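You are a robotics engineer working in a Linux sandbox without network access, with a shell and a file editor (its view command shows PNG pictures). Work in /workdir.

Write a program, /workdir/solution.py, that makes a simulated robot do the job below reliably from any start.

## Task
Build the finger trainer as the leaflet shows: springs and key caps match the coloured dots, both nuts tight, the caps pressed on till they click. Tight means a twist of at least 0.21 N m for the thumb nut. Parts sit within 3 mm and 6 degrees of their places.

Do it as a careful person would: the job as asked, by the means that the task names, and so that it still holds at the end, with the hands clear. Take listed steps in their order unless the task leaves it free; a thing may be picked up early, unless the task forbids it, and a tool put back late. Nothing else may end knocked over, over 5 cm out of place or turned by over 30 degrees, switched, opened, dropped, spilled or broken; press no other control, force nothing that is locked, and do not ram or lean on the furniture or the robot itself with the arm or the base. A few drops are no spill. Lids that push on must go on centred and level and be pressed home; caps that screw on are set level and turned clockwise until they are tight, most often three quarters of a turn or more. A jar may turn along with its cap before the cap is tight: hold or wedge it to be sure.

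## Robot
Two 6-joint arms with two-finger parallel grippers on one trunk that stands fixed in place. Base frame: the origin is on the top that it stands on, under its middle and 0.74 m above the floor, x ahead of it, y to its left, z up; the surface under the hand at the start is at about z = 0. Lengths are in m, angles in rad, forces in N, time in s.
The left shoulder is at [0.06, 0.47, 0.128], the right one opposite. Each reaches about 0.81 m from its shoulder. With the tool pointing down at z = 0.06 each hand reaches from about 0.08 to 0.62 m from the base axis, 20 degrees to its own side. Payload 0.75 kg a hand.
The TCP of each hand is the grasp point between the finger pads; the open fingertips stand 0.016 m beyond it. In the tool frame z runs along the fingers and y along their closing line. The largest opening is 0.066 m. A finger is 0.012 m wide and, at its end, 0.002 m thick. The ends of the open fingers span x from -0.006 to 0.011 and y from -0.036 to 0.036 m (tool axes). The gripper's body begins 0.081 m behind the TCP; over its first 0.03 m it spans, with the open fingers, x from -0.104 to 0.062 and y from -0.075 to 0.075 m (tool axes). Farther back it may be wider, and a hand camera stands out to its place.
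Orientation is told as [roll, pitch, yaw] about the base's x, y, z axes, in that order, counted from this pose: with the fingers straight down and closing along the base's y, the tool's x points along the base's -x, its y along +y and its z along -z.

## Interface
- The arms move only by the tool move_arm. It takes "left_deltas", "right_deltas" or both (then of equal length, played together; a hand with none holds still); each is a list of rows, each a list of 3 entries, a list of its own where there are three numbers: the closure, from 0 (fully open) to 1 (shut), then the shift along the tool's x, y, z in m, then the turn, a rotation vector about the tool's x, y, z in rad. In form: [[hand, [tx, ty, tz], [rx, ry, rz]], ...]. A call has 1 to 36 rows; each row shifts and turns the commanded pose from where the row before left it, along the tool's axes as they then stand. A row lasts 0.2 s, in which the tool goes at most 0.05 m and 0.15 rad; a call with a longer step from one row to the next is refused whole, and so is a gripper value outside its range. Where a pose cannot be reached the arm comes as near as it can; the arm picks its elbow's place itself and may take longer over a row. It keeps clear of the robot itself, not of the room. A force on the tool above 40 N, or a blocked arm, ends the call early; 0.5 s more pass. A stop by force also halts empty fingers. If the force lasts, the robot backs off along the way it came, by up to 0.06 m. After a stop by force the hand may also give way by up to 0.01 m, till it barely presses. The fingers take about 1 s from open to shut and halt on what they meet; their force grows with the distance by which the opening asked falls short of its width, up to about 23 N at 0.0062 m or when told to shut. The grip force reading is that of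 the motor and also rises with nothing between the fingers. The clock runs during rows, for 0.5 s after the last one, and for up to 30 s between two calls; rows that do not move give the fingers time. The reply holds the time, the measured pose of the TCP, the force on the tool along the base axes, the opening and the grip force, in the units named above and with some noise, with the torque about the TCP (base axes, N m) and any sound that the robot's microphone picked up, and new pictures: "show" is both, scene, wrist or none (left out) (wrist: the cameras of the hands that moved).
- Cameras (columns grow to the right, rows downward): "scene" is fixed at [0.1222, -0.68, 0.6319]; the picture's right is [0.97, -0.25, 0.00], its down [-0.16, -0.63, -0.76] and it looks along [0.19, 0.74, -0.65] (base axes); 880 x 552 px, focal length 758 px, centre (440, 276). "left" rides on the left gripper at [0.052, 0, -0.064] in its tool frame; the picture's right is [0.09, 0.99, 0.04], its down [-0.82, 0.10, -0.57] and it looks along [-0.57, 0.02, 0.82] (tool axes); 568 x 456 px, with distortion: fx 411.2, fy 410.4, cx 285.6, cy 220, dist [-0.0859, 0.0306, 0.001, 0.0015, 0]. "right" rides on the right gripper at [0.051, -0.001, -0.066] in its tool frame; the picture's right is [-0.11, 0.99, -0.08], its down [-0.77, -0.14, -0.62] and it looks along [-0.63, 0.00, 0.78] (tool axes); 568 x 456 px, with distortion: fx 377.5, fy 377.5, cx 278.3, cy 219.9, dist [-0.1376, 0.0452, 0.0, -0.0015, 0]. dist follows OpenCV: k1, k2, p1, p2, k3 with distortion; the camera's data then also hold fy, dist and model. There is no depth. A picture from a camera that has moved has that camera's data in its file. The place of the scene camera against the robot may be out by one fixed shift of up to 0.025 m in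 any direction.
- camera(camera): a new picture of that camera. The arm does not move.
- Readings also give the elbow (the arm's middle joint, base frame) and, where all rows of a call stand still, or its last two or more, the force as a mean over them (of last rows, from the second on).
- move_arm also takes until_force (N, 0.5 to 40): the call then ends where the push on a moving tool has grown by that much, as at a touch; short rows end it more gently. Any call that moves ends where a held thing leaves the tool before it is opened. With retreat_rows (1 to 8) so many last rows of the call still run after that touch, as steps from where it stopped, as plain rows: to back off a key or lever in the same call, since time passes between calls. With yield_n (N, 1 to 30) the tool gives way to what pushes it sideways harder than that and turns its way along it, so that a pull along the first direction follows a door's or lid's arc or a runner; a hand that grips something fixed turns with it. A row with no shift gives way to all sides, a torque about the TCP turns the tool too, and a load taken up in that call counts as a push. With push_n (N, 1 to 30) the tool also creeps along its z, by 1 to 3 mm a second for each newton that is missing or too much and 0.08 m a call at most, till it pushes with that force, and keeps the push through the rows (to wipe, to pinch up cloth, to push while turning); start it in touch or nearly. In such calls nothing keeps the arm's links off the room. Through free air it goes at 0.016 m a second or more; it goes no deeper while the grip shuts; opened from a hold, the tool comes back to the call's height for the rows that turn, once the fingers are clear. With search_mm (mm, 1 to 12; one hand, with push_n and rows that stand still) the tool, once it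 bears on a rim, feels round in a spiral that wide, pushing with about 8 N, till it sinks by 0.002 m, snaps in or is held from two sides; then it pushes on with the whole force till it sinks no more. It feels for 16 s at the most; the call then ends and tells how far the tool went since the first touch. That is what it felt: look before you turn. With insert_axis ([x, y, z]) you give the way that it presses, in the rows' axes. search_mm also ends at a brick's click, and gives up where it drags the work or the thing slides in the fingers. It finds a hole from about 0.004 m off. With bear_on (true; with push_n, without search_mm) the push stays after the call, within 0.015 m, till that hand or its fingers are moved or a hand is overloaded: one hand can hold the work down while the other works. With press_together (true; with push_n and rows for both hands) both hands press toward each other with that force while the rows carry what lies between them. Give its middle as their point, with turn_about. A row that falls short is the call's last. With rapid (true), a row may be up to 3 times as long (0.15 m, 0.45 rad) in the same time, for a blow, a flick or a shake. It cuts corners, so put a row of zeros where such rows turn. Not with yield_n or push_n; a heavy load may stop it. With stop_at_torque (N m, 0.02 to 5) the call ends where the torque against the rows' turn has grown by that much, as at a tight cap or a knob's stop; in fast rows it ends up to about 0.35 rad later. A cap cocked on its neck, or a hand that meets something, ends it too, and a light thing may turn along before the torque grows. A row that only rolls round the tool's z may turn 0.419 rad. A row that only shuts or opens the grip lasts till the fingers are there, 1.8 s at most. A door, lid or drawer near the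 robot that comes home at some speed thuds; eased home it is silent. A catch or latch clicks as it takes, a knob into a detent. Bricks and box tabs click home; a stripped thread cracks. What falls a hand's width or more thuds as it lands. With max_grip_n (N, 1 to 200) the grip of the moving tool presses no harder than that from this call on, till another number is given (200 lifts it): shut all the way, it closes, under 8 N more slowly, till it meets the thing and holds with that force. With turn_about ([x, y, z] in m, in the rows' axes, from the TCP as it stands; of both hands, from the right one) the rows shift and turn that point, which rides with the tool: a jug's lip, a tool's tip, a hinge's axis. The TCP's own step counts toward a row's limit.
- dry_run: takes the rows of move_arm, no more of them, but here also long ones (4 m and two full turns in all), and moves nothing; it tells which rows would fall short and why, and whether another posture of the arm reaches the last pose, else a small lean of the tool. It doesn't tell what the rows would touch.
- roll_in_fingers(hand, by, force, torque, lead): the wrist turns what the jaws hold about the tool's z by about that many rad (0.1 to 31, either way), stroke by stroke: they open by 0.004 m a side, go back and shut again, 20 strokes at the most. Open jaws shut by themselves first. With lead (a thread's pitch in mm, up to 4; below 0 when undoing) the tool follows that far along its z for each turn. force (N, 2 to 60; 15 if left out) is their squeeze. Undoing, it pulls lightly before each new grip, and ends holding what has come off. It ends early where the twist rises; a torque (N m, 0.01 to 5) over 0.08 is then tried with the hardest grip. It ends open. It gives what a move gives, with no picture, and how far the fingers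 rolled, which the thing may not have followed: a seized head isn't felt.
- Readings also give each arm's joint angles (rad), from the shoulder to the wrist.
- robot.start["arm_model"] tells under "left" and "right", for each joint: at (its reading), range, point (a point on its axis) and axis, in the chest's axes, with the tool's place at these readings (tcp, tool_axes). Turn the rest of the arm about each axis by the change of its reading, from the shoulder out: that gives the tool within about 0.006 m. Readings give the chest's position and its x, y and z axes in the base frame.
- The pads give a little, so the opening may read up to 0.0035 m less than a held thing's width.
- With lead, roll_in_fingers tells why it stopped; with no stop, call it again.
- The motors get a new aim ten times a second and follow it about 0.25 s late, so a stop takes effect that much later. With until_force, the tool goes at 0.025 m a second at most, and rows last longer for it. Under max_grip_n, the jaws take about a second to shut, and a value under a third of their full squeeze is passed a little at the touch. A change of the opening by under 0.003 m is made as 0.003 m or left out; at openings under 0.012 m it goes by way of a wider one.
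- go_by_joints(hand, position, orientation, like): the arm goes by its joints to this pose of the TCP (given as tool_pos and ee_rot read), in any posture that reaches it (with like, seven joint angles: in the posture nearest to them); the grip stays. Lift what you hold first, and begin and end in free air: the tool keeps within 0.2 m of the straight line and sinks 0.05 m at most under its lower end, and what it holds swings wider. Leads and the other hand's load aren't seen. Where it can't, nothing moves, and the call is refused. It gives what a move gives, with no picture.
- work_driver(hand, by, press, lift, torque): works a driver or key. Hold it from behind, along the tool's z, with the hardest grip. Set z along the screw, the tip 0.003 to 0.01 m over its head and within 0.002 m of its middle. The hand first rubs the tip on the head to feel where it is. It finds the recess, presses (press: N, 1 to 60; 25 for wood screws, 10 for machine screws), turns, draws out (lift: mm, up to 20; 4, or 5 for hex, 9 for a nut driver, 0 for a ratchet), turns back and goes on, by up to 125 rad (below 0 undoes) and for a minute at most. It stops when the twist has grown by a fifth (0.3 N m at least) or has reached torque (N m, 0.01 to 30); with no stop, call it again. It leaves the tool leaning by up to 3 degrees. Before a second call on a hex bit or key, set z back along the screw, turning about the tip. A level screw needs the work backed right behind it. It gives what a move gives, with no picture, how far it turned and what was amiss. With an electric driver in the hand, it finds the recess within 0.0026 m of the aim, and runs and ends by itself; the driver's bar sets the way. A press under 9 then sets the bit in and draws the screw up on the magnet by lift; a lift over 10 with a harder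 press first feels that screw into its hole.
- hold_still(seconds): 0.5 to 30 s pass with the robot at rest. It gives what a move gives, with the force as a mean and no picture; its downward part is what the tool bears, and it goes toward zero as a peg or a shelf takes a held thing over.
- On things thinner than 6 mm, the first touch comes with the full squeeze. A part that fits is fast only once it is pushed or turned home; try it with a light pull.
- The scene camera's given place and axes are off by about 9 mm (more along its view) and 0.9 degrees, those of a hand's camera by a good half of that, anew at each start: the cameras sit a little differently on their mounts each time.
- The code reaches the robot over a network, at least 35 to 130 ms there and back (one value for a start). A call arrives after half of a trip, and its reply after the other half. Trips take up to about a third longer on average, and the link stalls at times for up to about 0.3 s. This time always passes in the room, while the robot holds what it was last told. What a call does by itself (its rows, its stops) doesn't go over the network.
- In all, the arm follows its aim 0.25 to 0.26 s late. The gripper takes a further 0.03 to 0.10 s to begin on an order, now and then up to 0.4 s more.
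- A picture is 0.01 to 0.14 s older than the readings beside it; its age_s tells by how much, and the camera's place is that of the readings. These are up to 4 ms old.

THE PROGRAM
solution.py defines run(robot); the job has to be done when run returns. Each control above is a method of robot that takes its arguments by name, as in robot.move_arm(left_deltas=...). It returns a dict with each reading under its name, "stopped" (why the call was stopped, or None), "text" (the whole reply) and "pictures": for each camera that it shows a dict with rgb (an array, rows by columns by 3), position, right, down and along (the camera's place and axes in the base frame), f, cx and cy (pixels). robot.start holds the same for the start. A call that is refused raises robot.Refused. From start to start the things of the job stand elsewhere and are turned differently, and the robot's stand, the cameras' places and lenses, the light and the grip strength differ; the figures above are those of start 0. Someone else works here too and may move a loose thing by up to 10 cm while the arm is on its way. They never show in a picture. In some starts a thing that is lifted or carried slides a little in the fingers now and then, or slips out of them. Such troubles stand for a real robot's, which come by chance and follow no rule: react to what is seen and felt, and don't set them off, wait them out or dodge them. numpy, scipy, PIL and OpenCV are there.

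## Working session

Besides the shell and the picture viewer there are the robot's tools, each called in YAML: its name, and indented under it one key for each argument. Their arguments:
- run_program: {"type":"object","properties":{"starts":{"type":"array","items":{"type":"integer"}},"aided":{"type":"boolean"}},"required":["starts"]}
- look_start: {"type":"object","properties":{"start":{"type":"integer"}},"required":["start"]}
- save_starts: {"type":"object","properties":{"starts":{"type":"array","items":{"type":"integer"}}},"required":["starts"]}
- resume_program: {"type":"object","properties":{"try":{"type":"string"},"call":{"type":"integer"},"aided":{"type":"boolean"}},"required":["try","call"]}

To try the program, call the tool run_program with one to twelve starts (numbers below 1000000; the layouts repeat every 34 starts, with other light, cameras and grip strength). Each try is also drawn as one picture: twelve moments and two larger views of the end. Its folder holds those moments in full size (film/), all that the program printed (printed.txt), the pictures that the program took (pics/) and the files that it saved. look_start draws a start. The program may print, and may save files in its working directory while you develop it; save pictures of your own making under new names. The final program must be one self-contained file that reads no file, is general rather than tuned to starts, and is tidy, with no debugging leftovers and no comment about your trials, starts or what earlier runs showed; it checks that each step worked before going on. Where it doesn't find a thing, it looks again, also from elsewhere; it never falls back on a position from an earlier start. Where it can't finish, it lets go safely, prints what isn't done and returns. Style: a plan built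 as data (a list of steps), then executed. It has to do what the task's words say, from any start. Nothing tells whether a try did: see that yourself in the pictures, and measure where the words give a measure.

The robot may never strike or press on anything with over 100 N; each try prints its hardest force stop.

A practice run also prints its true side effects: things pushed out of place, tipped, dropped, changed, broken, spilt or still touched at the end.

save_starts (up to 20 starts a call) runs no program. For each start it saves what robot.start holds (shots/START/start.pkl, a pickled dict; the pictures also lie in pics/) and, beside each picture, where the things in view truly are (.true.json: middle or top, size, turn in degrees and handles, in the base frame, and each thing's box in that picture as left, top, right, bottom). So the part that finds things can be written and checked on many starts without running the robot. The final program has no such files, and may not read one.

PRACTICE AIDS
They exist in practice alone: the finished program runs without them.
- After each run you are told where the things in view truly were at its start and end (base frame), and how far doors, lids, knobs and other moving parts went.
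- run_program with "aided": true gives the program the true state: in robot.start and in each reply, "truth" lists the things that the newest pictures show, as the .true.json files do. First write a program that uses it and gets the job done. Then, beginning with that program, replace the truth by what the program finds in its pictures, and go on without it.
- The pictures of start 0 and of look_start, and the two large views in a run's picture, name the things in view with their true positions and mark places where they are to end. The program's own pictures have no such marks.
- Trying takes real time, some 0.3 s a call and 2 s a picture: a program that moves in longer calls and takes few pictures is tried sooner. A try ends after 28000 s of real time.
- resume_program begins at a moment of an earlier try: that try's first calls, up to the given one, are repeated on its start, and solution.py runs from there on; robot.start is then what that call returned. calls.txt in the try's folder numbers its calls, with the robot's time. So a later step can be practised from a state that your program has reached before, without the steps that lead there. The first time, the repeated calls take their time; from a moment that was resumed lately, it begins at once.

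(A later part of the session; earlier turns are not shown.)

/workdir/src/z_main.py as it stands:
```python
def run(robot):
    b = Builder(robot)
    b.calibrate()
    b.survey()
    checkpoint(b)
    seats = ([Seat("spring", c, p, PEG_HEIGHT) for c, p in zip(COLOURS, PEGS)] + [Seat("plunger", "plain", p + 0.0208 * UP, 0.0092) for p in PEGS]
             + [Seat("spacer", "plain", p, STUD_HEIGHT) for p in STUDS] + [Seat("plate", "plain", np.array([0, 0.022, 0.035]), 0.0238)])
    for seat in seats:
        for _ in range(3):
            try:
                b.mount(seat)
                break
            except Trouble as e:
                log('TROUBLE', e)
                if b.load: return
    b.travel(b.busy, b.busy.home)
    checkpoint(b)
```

View /workdir/view/a.png

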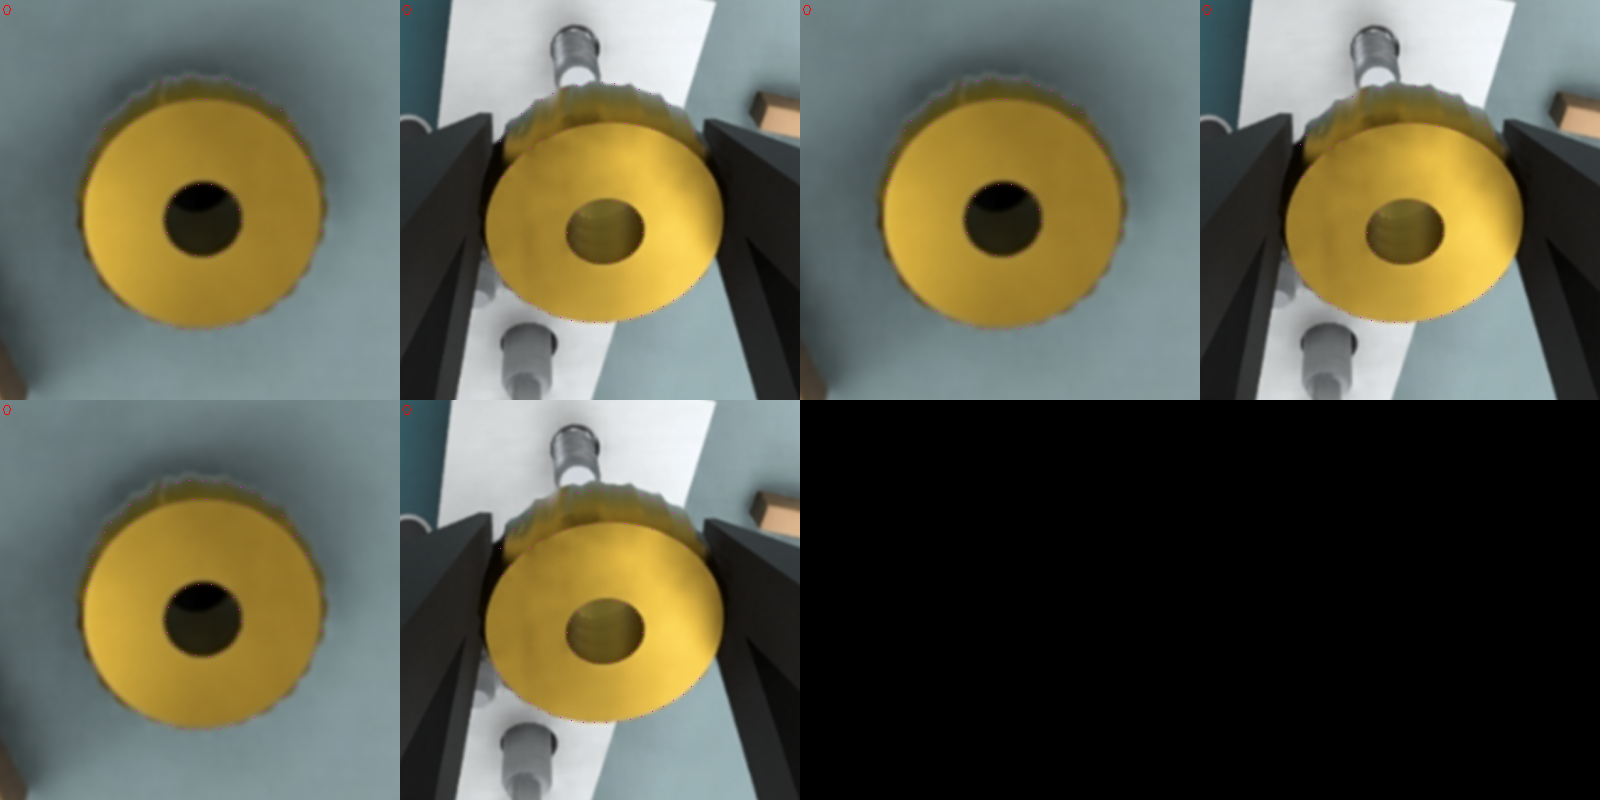

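```bash
cd /workdir && ls && wc -l src/*.py dev/*.py && cat build.sh && cat src/a_geometry.py src/b_view.py
```

```text
__pycache__
build.sh
dev
pics
runs
shots
solution.py
src
start0
view
   172 src/a_geometry.py
   214 src/b_view.py
   209 src/c_arm.py
   115 src/d_base.py
    95 src/e_shapes.py
   199 src/f_world.py
   151 src/g_grasps.py
   216 src/h_skills.py
    17 src/z_main.py
    21 dev/cam.py
    15 dev/cmds.py
    38 dev/data.py
    97 dev/e1.py
     3 dev/ed.py
    26 dev/finger.py
    29 dev/finger2.py
    92 dev/geo.py
     9 dev/ims.py
    35 dev/kfit.py
    27 dev/kfit2.py
    53 dev/kin.py
    25 dev/lag.py
    37 dev/load.py
    22 dev/m1.py
    40 dev/m2.py
    13 dev/mont.py
    18 dev/t1.py
    15 dev/t10.py
     9 dev/t11.py
    12 dev/t12.py
    10 dev/t13.py
    20 dev/t14.py
     6 dev/t15.py
     9 dev/t16.py
    17 dev/t17.py
    30 dev/t2.py
    33 dev/t3.py
    12 dev/t4.py
     9 dev/t5.py
    15 dev/t6.py
    44 dev/t7.py
    21 dev/t8.py
    10 dev/t9.py
    57 dev/tail.py
    12 dev/truth.py
  2329 total
#!/bin/bash
# usage: build.sh [final | MAIN.py [CHECKPOINT.pkl]]   (a checkpoint becomes BLOB for restore(robot, BLOB))
cd /workdir
if [ "$1" = final ]; then cat src/*.py | grep -v '# DEV$' > solution.py
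else cat src/[a-y]_*.py ${1:-src/z_main.py} dev/tail.py > solution.py; fi
[ -n "$2" ] && python -c "import base64,zlib;print('BLOB =',base64.b64encode(zlib.compress(open('$2','rb').read())))" >> solution.py
python -m py_compile solution.py && wc -l solution.py
"""Builds the finger trainer with two soft arms and their hand cameras.

Each arm first calibrates itself on the trainer's base. Parts are found by
fitting their outlines to pictures, moved along grasps that are checked against
a model of the table, and looked at again once they are in place.
"""
import collections
import copy
import functools
import itertools
from dataclasses import dataclass, field, replace

import cv2
import numpy as np
from scipy import ndimage
from scipy.spatial.transform import Rotation

MM = 0.001
DEG = np.pi / 180
UP = np.array([0.0, 0.0, 1.0])


class Trouble(Exception):
    """A step did not work out; the plan decides whether to try it again."""


# ---------------------------------------------------------------- geometry

def turn(vector):
    return cv2.Rodrigues(np.asarray(vector, float))[0]


def about(axis, angles):
    """Rotations about a coordinate axis, for one angle or many."""
    i, j = (axis + 1) % 3, (axis + 2) % 3
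    rotation = np.zeros(np.shape(angles) + (3, 3))
    rotation[..., axis, axis] = 1
    rotation[..., i, i] = rotation[..., j, j] = np.cos(angles)
    rotation[..., j, i] = np.sin(angles)
    rotation[..., i, j] = -rotation[..., j, i]
    return rotation


about_x, about_y, about_z = (functools.partial(about, axis) for axis in range(3))


def frame(rotation=None, origin=(0, 0, 0)):
    pose = np.eye(4)
    if rotation is not None:
        pose[:3, :3] = rotation
    pose[:3, 3] = origin
    return pose


def invert(pose):
    return frame(pose[:3, :3].T, -pose[:3, 3] @ pose[:3, :3])


def apply(pose, points):
    return np.asarray(points, float) @ pose[:3, :3].T + pose[:3, 3]


def shifted(pose, shift):
    return frame(pose[:3, :3], pose[:3, 3] + shift)


def nudged(pose, step):
    """The pose turned by step[:3] and shifted by step[3:], in its own axes."""
    return pose @ frame(turn(step[:3]), step[3:6])


def step_to(pose, goal):
    """The step that nudged() needs to take the pose to the goal."""
    change = invert(pose) @ goal
    return np.r_[Rotation.from_matrix(change[:3, :3]).as_rotvec(), change[:3, 3]]


def length(vectors):
    return np.sqrt(np.sum(np.square(vectors), -1))


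def unit(vectors):
    return vectors / (length(vectors)[..., None] + 1e-12)


def beyond(values, slack):
    return values - np.clip(values, -slack, slack)


def angle_between(a, b):
    return np.arccos(np.clip(unit(a) @ unit(b), -1, 1))


def along(axis, origin=(0, 0, 0)):
    """A pose with the given z axis and a level y axis."""
    return frame(about_z(np.arctan2(axis[1], axis[0])) @ about_y(angle_between(axis, UP)), origin)


def lattice(*ranges):
    return np.stack(np.meshgrid(*ranges, indexing="ij"), -1).astype(float)


def least_misfit(misfits, x, rounds=8):
    """Gauss-Newton steps on misfits that are given in standard deviations; outliers count for less."""
    for _ in range(rounds):
        errors = misfits(x)
        slopes = np.array([misfits(x + step) - errors for step in 1e-4 * np.eye(len(x))]) / 1e-4
        weighted = slopes / np.sqrt(1 + (errors / 3) ** 2)
        x = x - np.linalg.solve(weighted @ slopes.T, weighted @ errors)
    return x


# -------------------------------------------------------------- kinematics

JOINTS = [0, 1, 3, 4, 5, 6]


class Linkage:
    """Closed-form kinematics of one arm, measured off the robot's arm model."""

    def __init__(self, model, chest):
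        point, axis = np.array(model["point"]), np.array(model["axis"])
        self.shoulder = point[1] + chest
        self.upper = length(point[3] - point[1])
        self.fore = length(point[5] - point[3])
        self.hand = length(model["tcp"] - point[5])
        self.crook = np.arctan2(np.cross(UP, point[3] - point[1]) @ axis[1], point[3, 2] - point[1, 2]) - model["at"][1]
        self.low, self.high = np.array(model["range"])[JOINTS].T
        self.tilt = np.eye(3)

    def reseated(self, tilt, shift):
        """The same arm on a mount that is a little out of level and out of place."""
        other = copy.copy(self)
        other.tilt, other.shoulder = turn([*tilt, 0]), self.shoulder + shift
        return other

    def chain(self, q):
        """The tool's pose, and each joint's axis and a point on it."""
        r2 = self.tilt @ about_z(q[0]) @ about_y(q[1] + self.crook)
        r3 = r2 @ about_y(q[2] - self.crook)
        r5 = r3 @ about_z(q[3]) @ about_y(q[4])
        elbow = self.shoulder + self.upper * r2[:, 2]
        wrist = elbow + self.fore * r3[:, 2]
        axes = np.array([self.tilt[:, 2], r2[:, 1], r2[:, 1], r3[:, 2], r5[:, 1], r5[:, 2]])
        points = np.array([self.shoulder, self.shoulder, elbow, wrist, wrist, wrist])
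        return frame(r5 @ about_z(q[5]), wrist + self.hand * r5[:, 2]), axes, points

    def pose(self, q):
        return self.chain(q)[0]

    def jacobian(self, q, point):
        """Turn and shift of a point on the tool for each joint, in base axes."""
        _, axes, points = self.chain(q)
        return np.c_[axes, np.cross(axes, point - points)].T

    def wrist(self, poses):
        return poses[..., :3, 3] - self.hand * poses[..., :3, 2] - self.shoulder

    def spare_reach(self, poses):
        return self.upper + self.fore - length(self.wrist(poses))

    def joints(self, poses):
        x, y, z = np.moveaxis(self.wrist(poses) @ self.tilt, -1, 0)
        cosine = (x * x + y * y + z * z - self.upper ** 2 - self.fore ** 2) / (2 * self.upper * self.fore)
        swing, bend = np.arctan2(y, x), np.arccos(np.clip(cosine, -1, 1))
        lift = (np.arctan2(np.hypot(x, y), z)
                - np.arctan2(self.fore * np.sin(bend), self.upper + self.fore * np.cos(bend)))
        rest = about_y(-lift - bend) @ about_z(-swing) @ self.tilt.T @ poses[..., :3, :3]
        return np.stack([swing, lift - self.crook, bend + self.crook, np.arctan2(rest[..., 1, 2], rest[..., 0, 2]),
                         np.arccos(np.clip(rest[..., 2, 2], -1, 1)), np.arctan2(rest[..., 2, 1], -rest[..., 2, 0])], -1)




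# ---------------------------------------------------------------- pictures

# Sections through one finger: z, from x, to x, and how far its inner and outer faces lie behind the pad.
FINGER = np.array([[16, -2, 8.5, 0, 1.5], [-26, -20, 21, 2.5, 22], [-44, -28, 31, 4, 28], [-62, -22, 23, 4, 28]]) * MM


def finger_corners(opening, side):
    """Four corners for each section of a finger, in the tool's frame."""
    z, low, high = FINGER.T[:3]
    inner, outer = side * (opening / 2 + FINGER.T[3:])
    return np.stack([np.c_[x, y, z] for x, y in ((low, inner), (high, inner), (high, outer), (low, outer))], 1)


class View:
    """A hand camera's picture with the pose from which it was taken."""

    def __init__(self, picture, pose, mount, opening):
        self.pixels = cv2.GaussianBlur(np.asarray(picture["rgb"], np.float32), (0, 0), 0.7)
        self.pose = pose
        self.focal = np.array([picture["f"], picture.get("fy", picture["f"])])
        self.centre = np.array([picture["cx"], picture["cy"]])
        self.distortion = np.asarray(picture.get("dist", np.zeros(5)), float)
        self.free = np.ones(self.pixels.shape[:2], np.uint8)
        for side in (-1, 1):
            corners = finger_corners(opening, side)[:3]
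            outline = np.concatenate([corners[:-1] + share * np.diff(corners, axis=0) for share in np.linspace(0, 1, 8)])
            hull = cv2.convexHull(self.project(apply(pose @ invert(mount), outline.reshape(-1, 3))).astype(np.int32))
            cv2.fillConvexPoly(self.free, hull, 0)
        self.free = cv2.erode(self.free, np.ones((7, 7)), borderValue=0)

    @property
    def eye(self):
        return self.pose[:3, 3]

    def project(self, points):
        seen = (points - self.eye) @ self.pose[:3, :3]
        flat = seen[..., :2] / np.maximum(seen[..., 2], length(seen[..., :2]) / 1.6 + 1e-9)[..., None]
        x, y = flat[..., 0], flat[..., 1]
        k1, k2, p1, p2, k3 = self.distortion
        r = x * x + y * y
        bulge = 1 + r * (k1 + r * (k2 + r * k3))
        bent = np.stack([x * bulge + 2 * p1 * x * y + p2 * (r + 2 * x * x),
                         y * bulge + 2 * p2 * x * y + p1 * (r + 2 * y * y)], -1)
        return bent * self.focal + self.centre

    def sample(self, uv, image=None):
        """Values of the picture, or of an image like it, at pixel positions."""
        image = self.pixels if image is None else image
        flat = uv.reshape(-1, 2).astype(np.float32)
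        padded = np.resize(flat, (len(flat) // 512 + 1, 512, 2))
        values = cv2.remap(image, padded, None, cv2.INTER_LINEAR, borderMode=cv2.BORDER_REPLICATE)
        return values.reshape(-1, *image.shape[2:])[:len(flat)].reshape(uv.shape[:-1] + image.shape[2:])

    def shows(self, uv):
        return self.sample(uv, self.free) > 0

    def normals(self, points, tangents):
        """Pixel positions of edge points, and the directions that lead out of the shape there."""
        uv = self.project(points)
        way = unit(self.project(points + 1e-4 * tangents) - uv)
        return uv, np.stack([-way[..., 1], way[..., 0]], -1)

    def find_edges(self, uv, normals, signs, reach):
        """Offsets to the nearest strong edges, and how clear each is: near 1 at best, 0 where there is none."""
        steps = np.arange(-reach - 1, reach + 1.01, 0.5)
        lines = uv[:, None] + normals[:, None] * steps[:, None]
        colours = self.sample(lines)
        drop = colours[:, :-2] - colours[:, 2:]
        strength = np.where(signs[:, None] == 0, length(drop), signs[:, None] * drop.sum(2) / np.sqrt(3))
        middle = strength[:, 1:-1]
        peaks = (middle >= strength[:, :-2]) & (middle > strength[:, 2:]) & (middle > 3.5) & self.shows(lines[:, 2:-2])
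        merit = peaks * np.sqrt(np.abs(middle)) * np.exp(-0.5 * (steps[2:-2] / reach) ** 2)
        rows, best = np.arange(len(uv)), merit.argmax(1)
        before, top, after = (strength[rows, best + i] for i in range(3))
        found = peaks[rows, best]
        offsets = steps[best + 2] + 0.25 * (before - after) / np.minimum(before - 2 * top + after, -1e-6)
        edges, aside = uv + normals * (offsets * found)[:, None], normals[:, ::-1] * (1, -1)
        askew = length(self.sample(edges + aside) - self.sample(edges - aside))
        return offsets * found, found * top ** 2 / (top ** 2 + askew ** 2 + 30)


# An outline is an array with a row for each edge point: its place, its tangent (anticlockwise as the
# eye sees the shape) and a sign: 1 where the inside is brighter, -1 where darker, 0 where unknown.

def circle(centre, radius, sign=0, count=24):
    angles = (np.arange(count) + 0.5) * 2 * np.pi / count
    c, s, zero = np.cos(angles), np.sin(angles), np.zeros(count)
    return np.c_[centre + radius * np.c_[c, s, zero], -s, c, zero, zero + sign]


def line(start, end, sign=0, count=12):
    start, end = np.asarray(start, float), np.asarray(end, float)
    shares = (np.arange(count)[:, None] + 0.5) / count
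    return np.c_[start + shares * (end - start), np.tile(np.r_[unit(end - start), sign], (count, 1))]


def far_side(outline, eye):
    """The points of a level outline at which the wall under it is turned away from the eye."""
    return outline[np.sum(np.cross(outline[:, 3:6], UP) * (eye - outline[:, :3]), 1) < 0]


@dataclass
class Fit:
    """A fitted pose, with the share of the outline that lies on edges: in all, and on its weakest side."""
    pose: np.ndarray
    information: np.ndarray
    support: float
    weakest: float
    points: int

    @property
    def merit(self):
        return (self.support + self.weakest) / 2


def fit_pose(outline_from, guess, spread, views, reaches=(6, 4, 3, 2, 2), hidden=None):
    """Draws a shape's outline onto the edges in the views.

    spread holds the standard deviations of the guess in its own axes (turn, then shift), or a covariance.
    hidden(points, eye) tells which points lie behind other things.
    """
    spread = np.asarray(spread, float)
    prior = np.diag(spread ** -2) if spread.ndim == 1 else np.linalg.inv(spread)
    pose = guess
    for reach in reaches:
        rows = [np.zeros((0, 8))]
        for view in views:
            outline = outline_from(apply(invert(pose), view.eye))
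            outline = outline[view.shows(view.project(apply(pose, outline[:, :3])))]
            if hidden and len(outline):
                outline = outline[~hidden(apply(pose, outline[:, :3]), view.eye)]
            if not len(outline):
                continue
            points = apply(pose, outline[:, :3])
            uv, normals = view.normals(points, outline[:, 3:6] @ pose[:3, :3].T)
            moved = view.project(points[:, None] + 1e-5 * pose[:3, :3].T) - uv[:, None]
            slope = np.sum(moved * normals[:, None], 2) / 1e-5
            rows.append(np.column_stack([np.cross(outline[:, :3], slope), slope,
                                         *view.find_edges(uv, normals, outline[:, 6], reach)]))
        rows = np.concatenate(rows)
        slopes, offsets, clarity = rows[:, :6], rows[:, 6], rows[:, 7]
        step, pull = np.zeros(6), prior @ step_to(pose, guess)
        for width in np.geomspace(reach / 2, 0.3 + reach / 8, 5):
            weights = clarity / (1 + ((offsets - slopes @ step) / width) ** 2)
            information = slopes.T @ (slopes * weights[:, None])
            step = np.linalg.solve(information + prior, slopes.T @ (weights * offsets) + pull)
        pose = nudged(pose, step)
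    hits = clarity / (1 + ((offsets - slopes @ step) / (0.75 * reach)) ** 4)
    ways = unit((slopes[:, 3:] @ pose[:3, :3].T)[:, :2])
    facing = np.maximum(ways @ circle(0, 1, count=12)[:, :2].T, 0) ** 4
    return Fit(pose, information, hits.sum() / (len(hits) + 5), np.min(hits @ facing / (facing.sum(0) + 1)), len(hits))


def best_fit(outline_from, guesses, spread, views, hidden=None):
    """The best fit from many guesses, of which the first is the likeliest."""
    rough = [fit_pose(outline_from, guess, spread, views, (7, 5, 3)) for guess in guesses]
    best = int(np.argmax([fit.merit + 0.04 * (fit is rough[0]) for fit in rough]))
    return fit_pose(outline_from, guesses[best], spread, views, (7, 5, 3, 3), hidden)


def peaks(score, least, distance):
    """Indices of the local maxima, the highest first."""
    found = np.argwhere((score == ndimage.maximum_filter(score, distance)) & (score > least))
    return found[np.argsort(-score[tuple(found.T)])]


class EdgeField:
    """For level slices through a box: how well the views agree on a level edge, and which way it runs."""
    CELL = np.array([1.25, 1.25, 3.0]) * MM

    def __init__(self, views, low, high):
        self.views, self.low = views, np.asarray(low)
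        xs, ys, zs = (np.arange(*span) for span in zip(low, high, self.CELL))
        total = np.zeros((len(zs), len(xs), len(ys), 3), np.float32)
        for view in views:
            uv = view.project(lattice(xs, ys, zs[:1])[:, :, 0])
            gx, gy = np.gradient(cv2.GaussianBlur(view.sample(uv), (0, 0), 0.5), axis=(0, 1))
            xx, xy, yy = (np.sum(product, 2) for product in (gx * gx, gx * gy, gy * gy))
            energy = (xx + yy + cv2.dilate(xx + yy, np.ones((5, 5)))) / 2 + 120
            edges = np.dstack([xx - yy, 2 * xy, energy]) * (view.shows(uv) / energy)[..., None]
            under = ((view.eye - low) / self.CELL)[1::-1]
            for layer, z in zip(total, zs):
                shrink = (view.eye[2] - z) / (view.eye[2] - zs[0])
                layer += cv2.warpAffine(edges, np.c_[shrink * np.eye(2), (1 - shrink) * under], (len(ys), len(xs)))
        self.edges = np.moveaxis(total[..., :2] / (total[..., 2:] + 0.5), -1, 0).copy()

    def match(self, outline):
        """For each cell, the evidence for an outline that is centred over it; its heights count as they are."""
        cells = np.round((outline[:, :3] - self.low * UP) / self.CELL).astype(int)
        across = 2 * np.arctan2(outline[:, 3], -outline[:, 4])
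        ways = np.c_[np.cos(across), np.sin(across)]
        layers, rows, columns = self.edges.shape[1:]
        score = np.zeros((rows, columns), np.float32)
        for (i, j, k), shares in zip(cells, (ways - ways.mean(0)).tolist()):
            target = score[max(-i, 0):rows - i, max(-j, 0):columns - j]
            for edges, share in zip(self.edges[:, np.clip(k, 0, layers - 1)], shares):
                target += share * edges[max(i, 0):rows + i, max(j, 0):columns + j]
        return score / len(outline)

    def search(self, outline_from, poses, count):
        """The likeliest places for a shape that stands like one of the poses, whose x and y are zero."""
        best, which = np.full(self.edges.shape[2:], -1, np.float32), np.zeros(self.edges.shape[2:], int)
        for index, pose in enumerate(poses):
            outline = outline_from(apply(invert(pose), 100 * UP))
            outline = outline[::len(outline) // 80 + 1]
            score = self.match(np.c_[apply(pose, outline[:, :3]), outline[:, 3:6] @ pose[:3, :3].T])
            which[score > best] = index
            best = np.maximum(best, score)
        return [(best[i, j], shifted(poses[which[i, j]], (self.low + (i, j, 0) * self.CELL) * (1, 1, 0)))
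                for i, j in peaks(best, 0.1, 7)[:count]]
```

```bash
cd /workdir && cat src/c_arm.py src/d_base.py
```

```text
# -------------------------------------------------------------------- arms

DOWN = np.diag([-1.0, 1.0, -1.0])
WIDEST = 0.066
FRICTION_LAG = np.array([2, 19, 6, 2.5, 4, 3]) * 1e-3
SWING_PLAY = 1.1 * MM


class Arm:
    """Moves one arm in true coordinates.

    The joints read with fixed offsets, which calibration finds. They also come to rest behind their
    command, by a lag for each direction that is learnt on the way and added to every command.
    """

    def __init__(self, robot, name):
        self.robot, self.name = robot, name
        self.given_linkage = Linkage(robot.start["arm_model"][name], np.array(robot.start["chest position"]))
        self.linkage = self.given_linkage
        self.side = np.sign(self.linkage.shoulder[1])
        self.offsets = np.zeros(6)
        self.lags = {1: -FRICTION_LAG, -1: FRICTION_LAG}
        self.ways = np.ones(6)
        self.closure = 0.0
        self.take(robot.start)
        self.given_mount = invert(self.read_pose) @ self.read_camera(robot.start["pictures"][name])
        self.mount = self.given_mount
        self.command, self.command_known = self.read_pose, False

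    def take(self, reply):
        roll, pitch, yaw = reply[f"{self.name}_ee_rot"]
        self.read_pose = frame(about_z(yaw) @ about_y(pitch) @ about_x(roll) @ DOWN, reply[f"{self.name}_tool_pos"])
        self.read_joints = self.given_linkage.joints(self.read_pose)
        self.opening = reply[f"{self.name}_grip_width"]
        self.reply = reply

    @staticmethod
    def read_camera(picture):
        u, _, v = np.linalg.svd(np.c_[picture["right"], picture["down"], picture["along"]])
        return frame(u @ v, picture["position"])

    @property
    def joints(self):
        return self.read_joints + self.offsets

    @property
    def pose(self):
        return self.linkage.pose(self.joints)

    def bearing(self, point):
        way = point - self.linkage.shoulder
        return np.arctan2(way[1], way[0])

    def reaches(self, poses, spare=0.008):
        q = self.linkage.joints(poses) - self.offsets
        return (np.all((q > self.linkage.low + 0.06) & (q < self.linkage.high - 0.06), -1)
                & (q[..., 4] > 0.3) & (np.abs(q[..., 3]) < 1.9) & (self.linkage.spare_reach(poses) > spare))

    def within_reach(self, pose, spare=0.004):
        """The pose, drawn level toward the shoulder if it is too far away."""
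        wrist = self.linkage.wrist(pose)
        limit = np.sqrt((self.linkage.upper + self.linkage.fore - spare) ** 2 - wrist[2] ** 2)
        return shifted(pose, np.r_[unit(wrist[:2]) * min(0, limit - length(wrist[:2])), 0])

    def lag(self, q):
        sag = np.array([0, 0.004 + 0.028 * np.sin(q[1] + self.linkage.crook), 0.003, 0, 0.002, 0])
        return sag + np.where(self.ways > 0, self.lags[1], self.lags[-1])

    def command_for(self, q):
        return self.given_linkage.pose(q - self.offsets - self.lag(q))

    @property
    def aim(self):
        """The pose that the present command stands for."""
        return self.linkage.pose(self.given_linkage.joints(self.command) + self.offsets + self.lag(self.joints))

    def send(self, commands, **options):
        """Plays commanded poses, a row or more for each; tells whether all were played."""
        rows, last = [], self.command
        for command in commands:
            step = step_to(last, command)
            count = int(max(length(step[:3]) / 0.148, length(step[3:]) / 0.049)) + 1
            for i in range(count):
                shift = step[3:] / count @ turn(step[:3] * i / count)
                rows.append([float(self.closure), shift.tolist(), (step[:3] / count).tolist()])
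            last = command
        for first in range(0, len(rows), 36):
            wanted = options if first + 36 >= len(rows) else {}
            self.take(self.robot.move_arm(**{f"{self.name}_deltas": rows[first:first + 36]}, **wanted))
            if self.reply["stopped"]:
                self.lose_command()
                return False
        self.command = last
        return True

    def lose_command(self):
        self.command, self.command_known = self.command_for(self.joints), False

    def regain_command(self):
        """In free air, makes the robot's commanded pose the one that is reckoned here."""
        r = self.command[:3, :3] @ DOWN
        angles = [np.arctan2(r[2, 1], r[2, 2]), -np.arcsin(r[2, 0]), np.arctan2(r[1, 0], r[0, 0])]
        try:
            self.take(self.robot.go_by_joints(hand=self.name, position=self.command[:3, 3].tolist(),
                                              orientation=[float(angle) for angle in angles],
                                              like=self.reply[f"{self.name}_joint angles"]))
        except self.robot.Refused:
            return
        self.command_known = True

    def follow(self, path, free=True, rest=0, **options):
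        """Goes through true joint positions. A free move also teaches the lags."""
        commands, last = [], self.linkage.joints(self.aim)
        for q in path:
            before = self.ways
            self.ways = np.where(np.abs(q - last) > 2e-4, np.sign(q - last), before)
            if not commands and np.any(self.ways[1:3] != before[1:3]):
                commands.append(self.command_for(last))
            commands.append(self.command_for(q))
            last = q
        done = self.send(commands + commands[-1:] * rest, **options)
        if done and free:
            for way, lag in self.lags.items():
                learnt = lag + 0.25 * (self.joints - last) * (self.ways == way)
                self.lags[way] = np.clip(learnt + way * FRICTION_LAG, -0.02, 0.02) - way * FRICTION_LAG
        return done

    def path(self, start, goal, stride):
        """Joint positions along a straight line, slower toward its ends."""
        q0, q1 = self.linkage.joints(start), self.linkage.joints(goal)
        turning = [self.linkage.pose(q0 + (q1 - q0) * share) for share in np.linspace(0, 1, 5)]
        angle = sum(length(step_to(a, b)[:3]) for a, b in zip(turning, turning[1:]))
        shift = goal[:3, 3] - start[:3, 3]
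        paces = np.r_[0.5, np.ones(int(max(length(shift) / stride, angle / 0.135))), 0.5]
        poses = [frame(self.linkage.pose(q0 + (q1 - q0) * share)[:3, :3], start[:3, 3] + shift * share)
                 for share in np.cumsum(paces) / paces.sum()]
        return [self.linkage.joints(self.within_reach(pose, 0.002)) for pose in poses]

    def go(self, *goals, stride=0.04, **options):
        poses = [self.aim] + [self.within_reach(goal, 0.002) for goal in goals]
        return self.follow([q for a, b in zip(poses, poses[1:]) for q in self.path(a, b, stride)], **options)

    def sink(self, goal, point, depth, slack=0.0):
        """One short step down, steering a point of the tool to stay over the place where the goal has it."""
        here = apply(self.pose, point)
        axes = about_z(self.bearing(here))
        radial, across, _ = beyond((apply(goal, point) - here) @ axes, slack)
        lead = np.sign(across) * (self.command - self.read_pose)[:3, 3] @ axes[:, 1]
        across += np.sign(beyond(across, 0.35 * MM)) * max(SWING_PLAY - lead, 0)
        twist = beyond(self.pose[:3, :3] @ step_to(self.pose, goal)[:3], np.array([0.006, 0.006, 0.001]) + 5 * slack)
        pivot = apply(self.aim, point)
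        change = frame(turn(twist * (0.3, 0.3, 0.8)), pivot + axes @ (0.7 * radial, 0.8 * across, -depth))
        return self.send([self.command_for(self.linkage.joints(change @ shifted(self.aim, -pivot)))])

    def height_over(self, goal, point):
        return apply(self.pose, point)[2] - apply(goal, point)[2]

    @property
    def push(self):
        return self.reply[f"{self.name}_ft_force"][2]

    def lower(self, goal, point, height, step=2.2 * MM, slack=0.0, limit=np.inf):
        """Sinks to a height over the goal, or till the push reads more than the limit; gives the hardest push."""
        hardest = -np.inf
        for _ in range(int((self.height_over(goal, point) - height) / step) + 8):
            rest = self.height_over(goal, point) - height
            if rest < 0.6 * MM or hardest > limit:
                break
            if not self.sink(goal, point, min(step, max(rest, 1.2 * MM)), slack):
                raise Trouble(f"the {self.name} arm was stopped on its way down")
            hardest = max(hardest, self.push)
            log('    sink', (apply(self.pose, point) - apply(goal, point)) @ about_z(self.bearing(goal[:3, 3])) * 1e3, (step_to(goal, self.pose)[:3] * 1e3).round(), self.push)  # DEV
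        return hardest

    def set_opening(self, opening, **options):
        self.closure = np.clip(1 - opening / WIDEST, 0, 1)
        self.send([self.command], **options)

    def look(self, *goals, **options):
        """Goes through the poses, if there are any, and takes a picture."""
        if goals:
            self.go(*goals, rest=1, show="wrist", **options)
        pictures = self.reply.get("pictures") if goals else None
        picture = (pictures or self.robot.camera(camera=self.name)["pictures"])[self.name]
        read_joints = self.given_linkage.joints(self.read_camera(picture) @ invert(self.given_mount))
        view = View(picture, self.linkage.pose(read_joints + self.offsets) @ self.mount, self.mount, self.opening)
        view.arm, view.read_joints = self, read_joints
        return view

    def viewpoint(self, target, height, outward=0.0, sideways=0.0, spin=0.0):
        """A tool pose from which the camera, that high above the target, has it in the middle of the picture.

        The line of sight leans away from the shoulder by outward, or by more if the arm is too short.
        Without spin the camera rides on the shoulder's side of the hand.
        """
        for lean in np.arange(outward, 60 * DEG, 4 * DEG):
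            axes = (about_z(self.bearing(target)) @ about_y(-lean) @ about_x(sideways)
                    @ about_z(spin + np.pi / 2) @ about_x(np.pi))
            pose = frame(axes, target + axes[:, 2] * height / axes[2, 2]) @ invert(self.mount)
            if self.linkage.spare_reach(pose) > 0.01:
                break
        return self.within_reach(pose)

    @property
    def home(self):
        spot = np.array([0.26, 0.42 * self.side, 0.24])
        return frame(about_z(self.bearing(spot)) @ DOWN, spot)


# ------------------------------------------------- the base and calibration

# The kit's drawing, at scale 1, in the base's frame: x along the dots, y toward the pegs, z up from its top.
DOTS = np.array([[32 * i, -12, 0] for i in range(-2, 3)]) * MM
PEGS = np.array([[-64, 11, 0], [-32, 26, 0], [0, 32, 0], [32, 28, 0], [64, 18, 0]]) * MM
STUDS = np.array([[-108, 22, 0], [108, 22, 0]]) * MM
PEG_HEIGHT, STUD_HEIGHT, BASE_THICKNESS = 8.7 * MM, 58.8 * MM, 18.3 * MM
BASE_HALF = np.array([124.6, 54.55]) * MM

# How far an arm may be from what it reads: joint offsets, the camera's turn and shift, the mount's tilt and shift.
ARM_SPREAD = np.r_[np.array([1, 0.7, 1, 2.5, 1.5, 2.5]) * DEG, [0.006] * 3, [5 * MM] * 3, [0.006] * 2, [4 * MM] * 3]

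# Lean away from the shoulder, lean to the side and spin of the line of sight (degrees), and its height.
CALIBRATION_LOOKS = [(40, -25, 10, 0.20), (15, -15, 90, 0.23), (-5, 0, 160, 0.21), (25, 10, 125, 0.24),
                     (40, 25, -10, 0.19), (15, 15, -90, 0.21), (20, -15, -125, 0.21), (0, 0, -160, 0.27)]


def base_outline(scale, eye):
    x, y, z, corner = *BASE_HALF, -1.8 * MM, 16 * MM
    rim = [line((corner - x, -y, z), (x - corner, -y, z), count=30), line((x, corner - y, z), (x, y - corner, z)),
           line((x - corner, y, z), (corner - x, y, z), count=30), line((-x, y - corner, z), (-x, corner - y, z))]
    stud_tops = [circle(stud + STUD_HEIGHT * UP, 3.05 * MM) for stud in STUDS]
    outline = np.concatenate([circle(dot, 6.4 * MM, 1) for dot in DOTS]
                             + [circle(peg + PEG_HEIGHT * UP, 4.05 * MM, 1, 16) for peg in PEGS]
                             + [far_side(np.concatenate(rim + stud_tops), eye / scale)])
    outline[:, :3] *= scale
    return outline


def white_rings(view, height):
    """Places on a level plane at which the picture shows a thin bright ring, as around each coloured dot."""
    cell = 0.7 * MM
    middle = view.eye + view.pose[:3, 2] * (height - view.eye[2]) / view.pose[2, 2]
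    plane = middle + lattice(np.arange(-0.22, 0.22, cell), np.arange(-0.22, 0.22, cell), [0])[:, :, 0]
    image = view.sample(view.project(plane), view.pixels.min(2))

    def beside(radius, angle):
        return np.roll(image, np.round(radius * MM / cell * np.r_[np.cos(angle), np.sin(angle)]).astype(int), (0, 1))

    contrast = [np.max([beside(radius, angle) for radius in (4.9, 5.6, 6.3)], 0)
                - np.maximum(beside(2.5, angle), beside(8.8, angle)) for angle in np.arange(12) * np.pi / 6]
    return plane[tuple(peaks(np.sort(contrast, 0)[:4].mean(0), 15, 21)[:30].T)]


def find_base(view, height):
    """The base's pose and scale as one picture shows them if its top is at that height, or None."""
    rings, fits = white_rings(view, height), []
    for first, last in itertools.permutations(rings, 2):
        scale = length(last - first) / length(DOTS[-1] - DOTS[0])
        if 0.75 < scale < 1.3 and length(np.linspace(first, last, 5)[:, None] - rings).min(1).max() < 4 * MM:
            rotation = about_z(np.arctan2(*(last - first)[1::-1]))
            guess = frame(rotation, first - rotation @ DOTS[0] * scale)
            fit = fit_pose(functools.partial(base_outline, scale), guess, [0.06] * 3 + [0.005] * 3, [view],
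                           (8, 8, 6, 6, 4, 3, 2, 2))
            fits.append((fit, scale))
    return max((found for found in fits if found[0].support > 0.55), key=lambda found: found[0].support, default=None)


def calibrate(arms, sightings):
    """Sets the arms' joint offsets and camera mounts so that all sightings agree; gives the base's pose and scale."""
    _, first, first_scale = sightings[0]
    start = np.r_[first.pose[:2, 3], 0.023, np.arctan2(first.pose[1, 0], first.pose[0, 0]), first_scale, np.zeros(34)]
    spread = np.r_[1, 1, 0.006, 1, 1, ARM_SPREAD, ARM_SPREAD]
    noise = np.diag([0.003] * 3 + [0.0003] * 3) ** 2

    def unpack(x):
        settings = {arm: (own[:6], nudged(arm.given_mount, own[6:12]), arm.given_linkage.reseated(own[12:14], own[14:]))
                    for arm, own in zip(arms, x[5:].reshape(2, -1))}
        return frame(about_z(x[3]), x[:3]), x[4], settings

    def misfits(x):
        base, scale, settings = unpack(x)
        errors = [(x - start) / spread]
        for (view, fit, own_scale), weight in zip(sightings, weights):
            offsets, mount, linkage = settings[view.arm]
            seen = invert(view.pose) @ fit.pose
            seen[:3, 3] *= scale / own_scale
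            errors.append(step_to(base, linkage.pose(view.read_joints + offsets) @ mount @ seen) @ weight)
        return np.concatenate(errors)

    weights = [np.linalg.cholesky(np.linalg.inv(np.linalg.inv(fit.information) + noise)) for _, fit, _ in sightings]
    best = least_misfit(misfits, start)
    base, scale, settings = unpack(best)
    if len(sightings) > 15: log('cal', len(sightings), (best[:5] * 1e3).round(1), np.sqrt((misfits(best)[39:].reshape(-1, 6) ** 2).mean(0)))  # DEV
    for arm in arms:
        arm.offsets, arm.mount, arm.linkage = settings[arm]
    return base, scale


def calibrate_on_base(arms):
    """Shows the base to each hand camera from all round; gives its pose and scale."""
    sightings, base = [], None
    for arm in arms:
        known = [] if base is None else [base[:3, 3]]
        for spot in known + [np.array([x, y, 0.023]) for x in (0.28, 0.38, 0.2) for y in (0, -0.1, 0.1)]:
            view = arm.look(arm.viewpoint(spot, 0.28, 25 * DEG))
            if found := find_base(view, spot[2]):
                sightings.append((view, *found))
                break
        else:
            raise Trouble(f"the {arm.name} camera does not find the base")
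        for outward, sideways, spin, height in CALIBRATION_LOOKS:
            base, scale = calibrate(arms, sightings)
            pose = arm.viewpoint(base[:3, 3], height, outward * DEG, -arm.side * sideways * DEG, -arm.side * spin * DEG)
            if not arm.reaches(pose):
                log('  skipped')  # DEV
                continue
            view = arm.look(pose)
            if found := find_base(view, base[2, 3]):
                sightings.append((view, *found))
        base, scale = calibrate(arms, sightings)
        arm.go(arm.home)
    return base, scale
```

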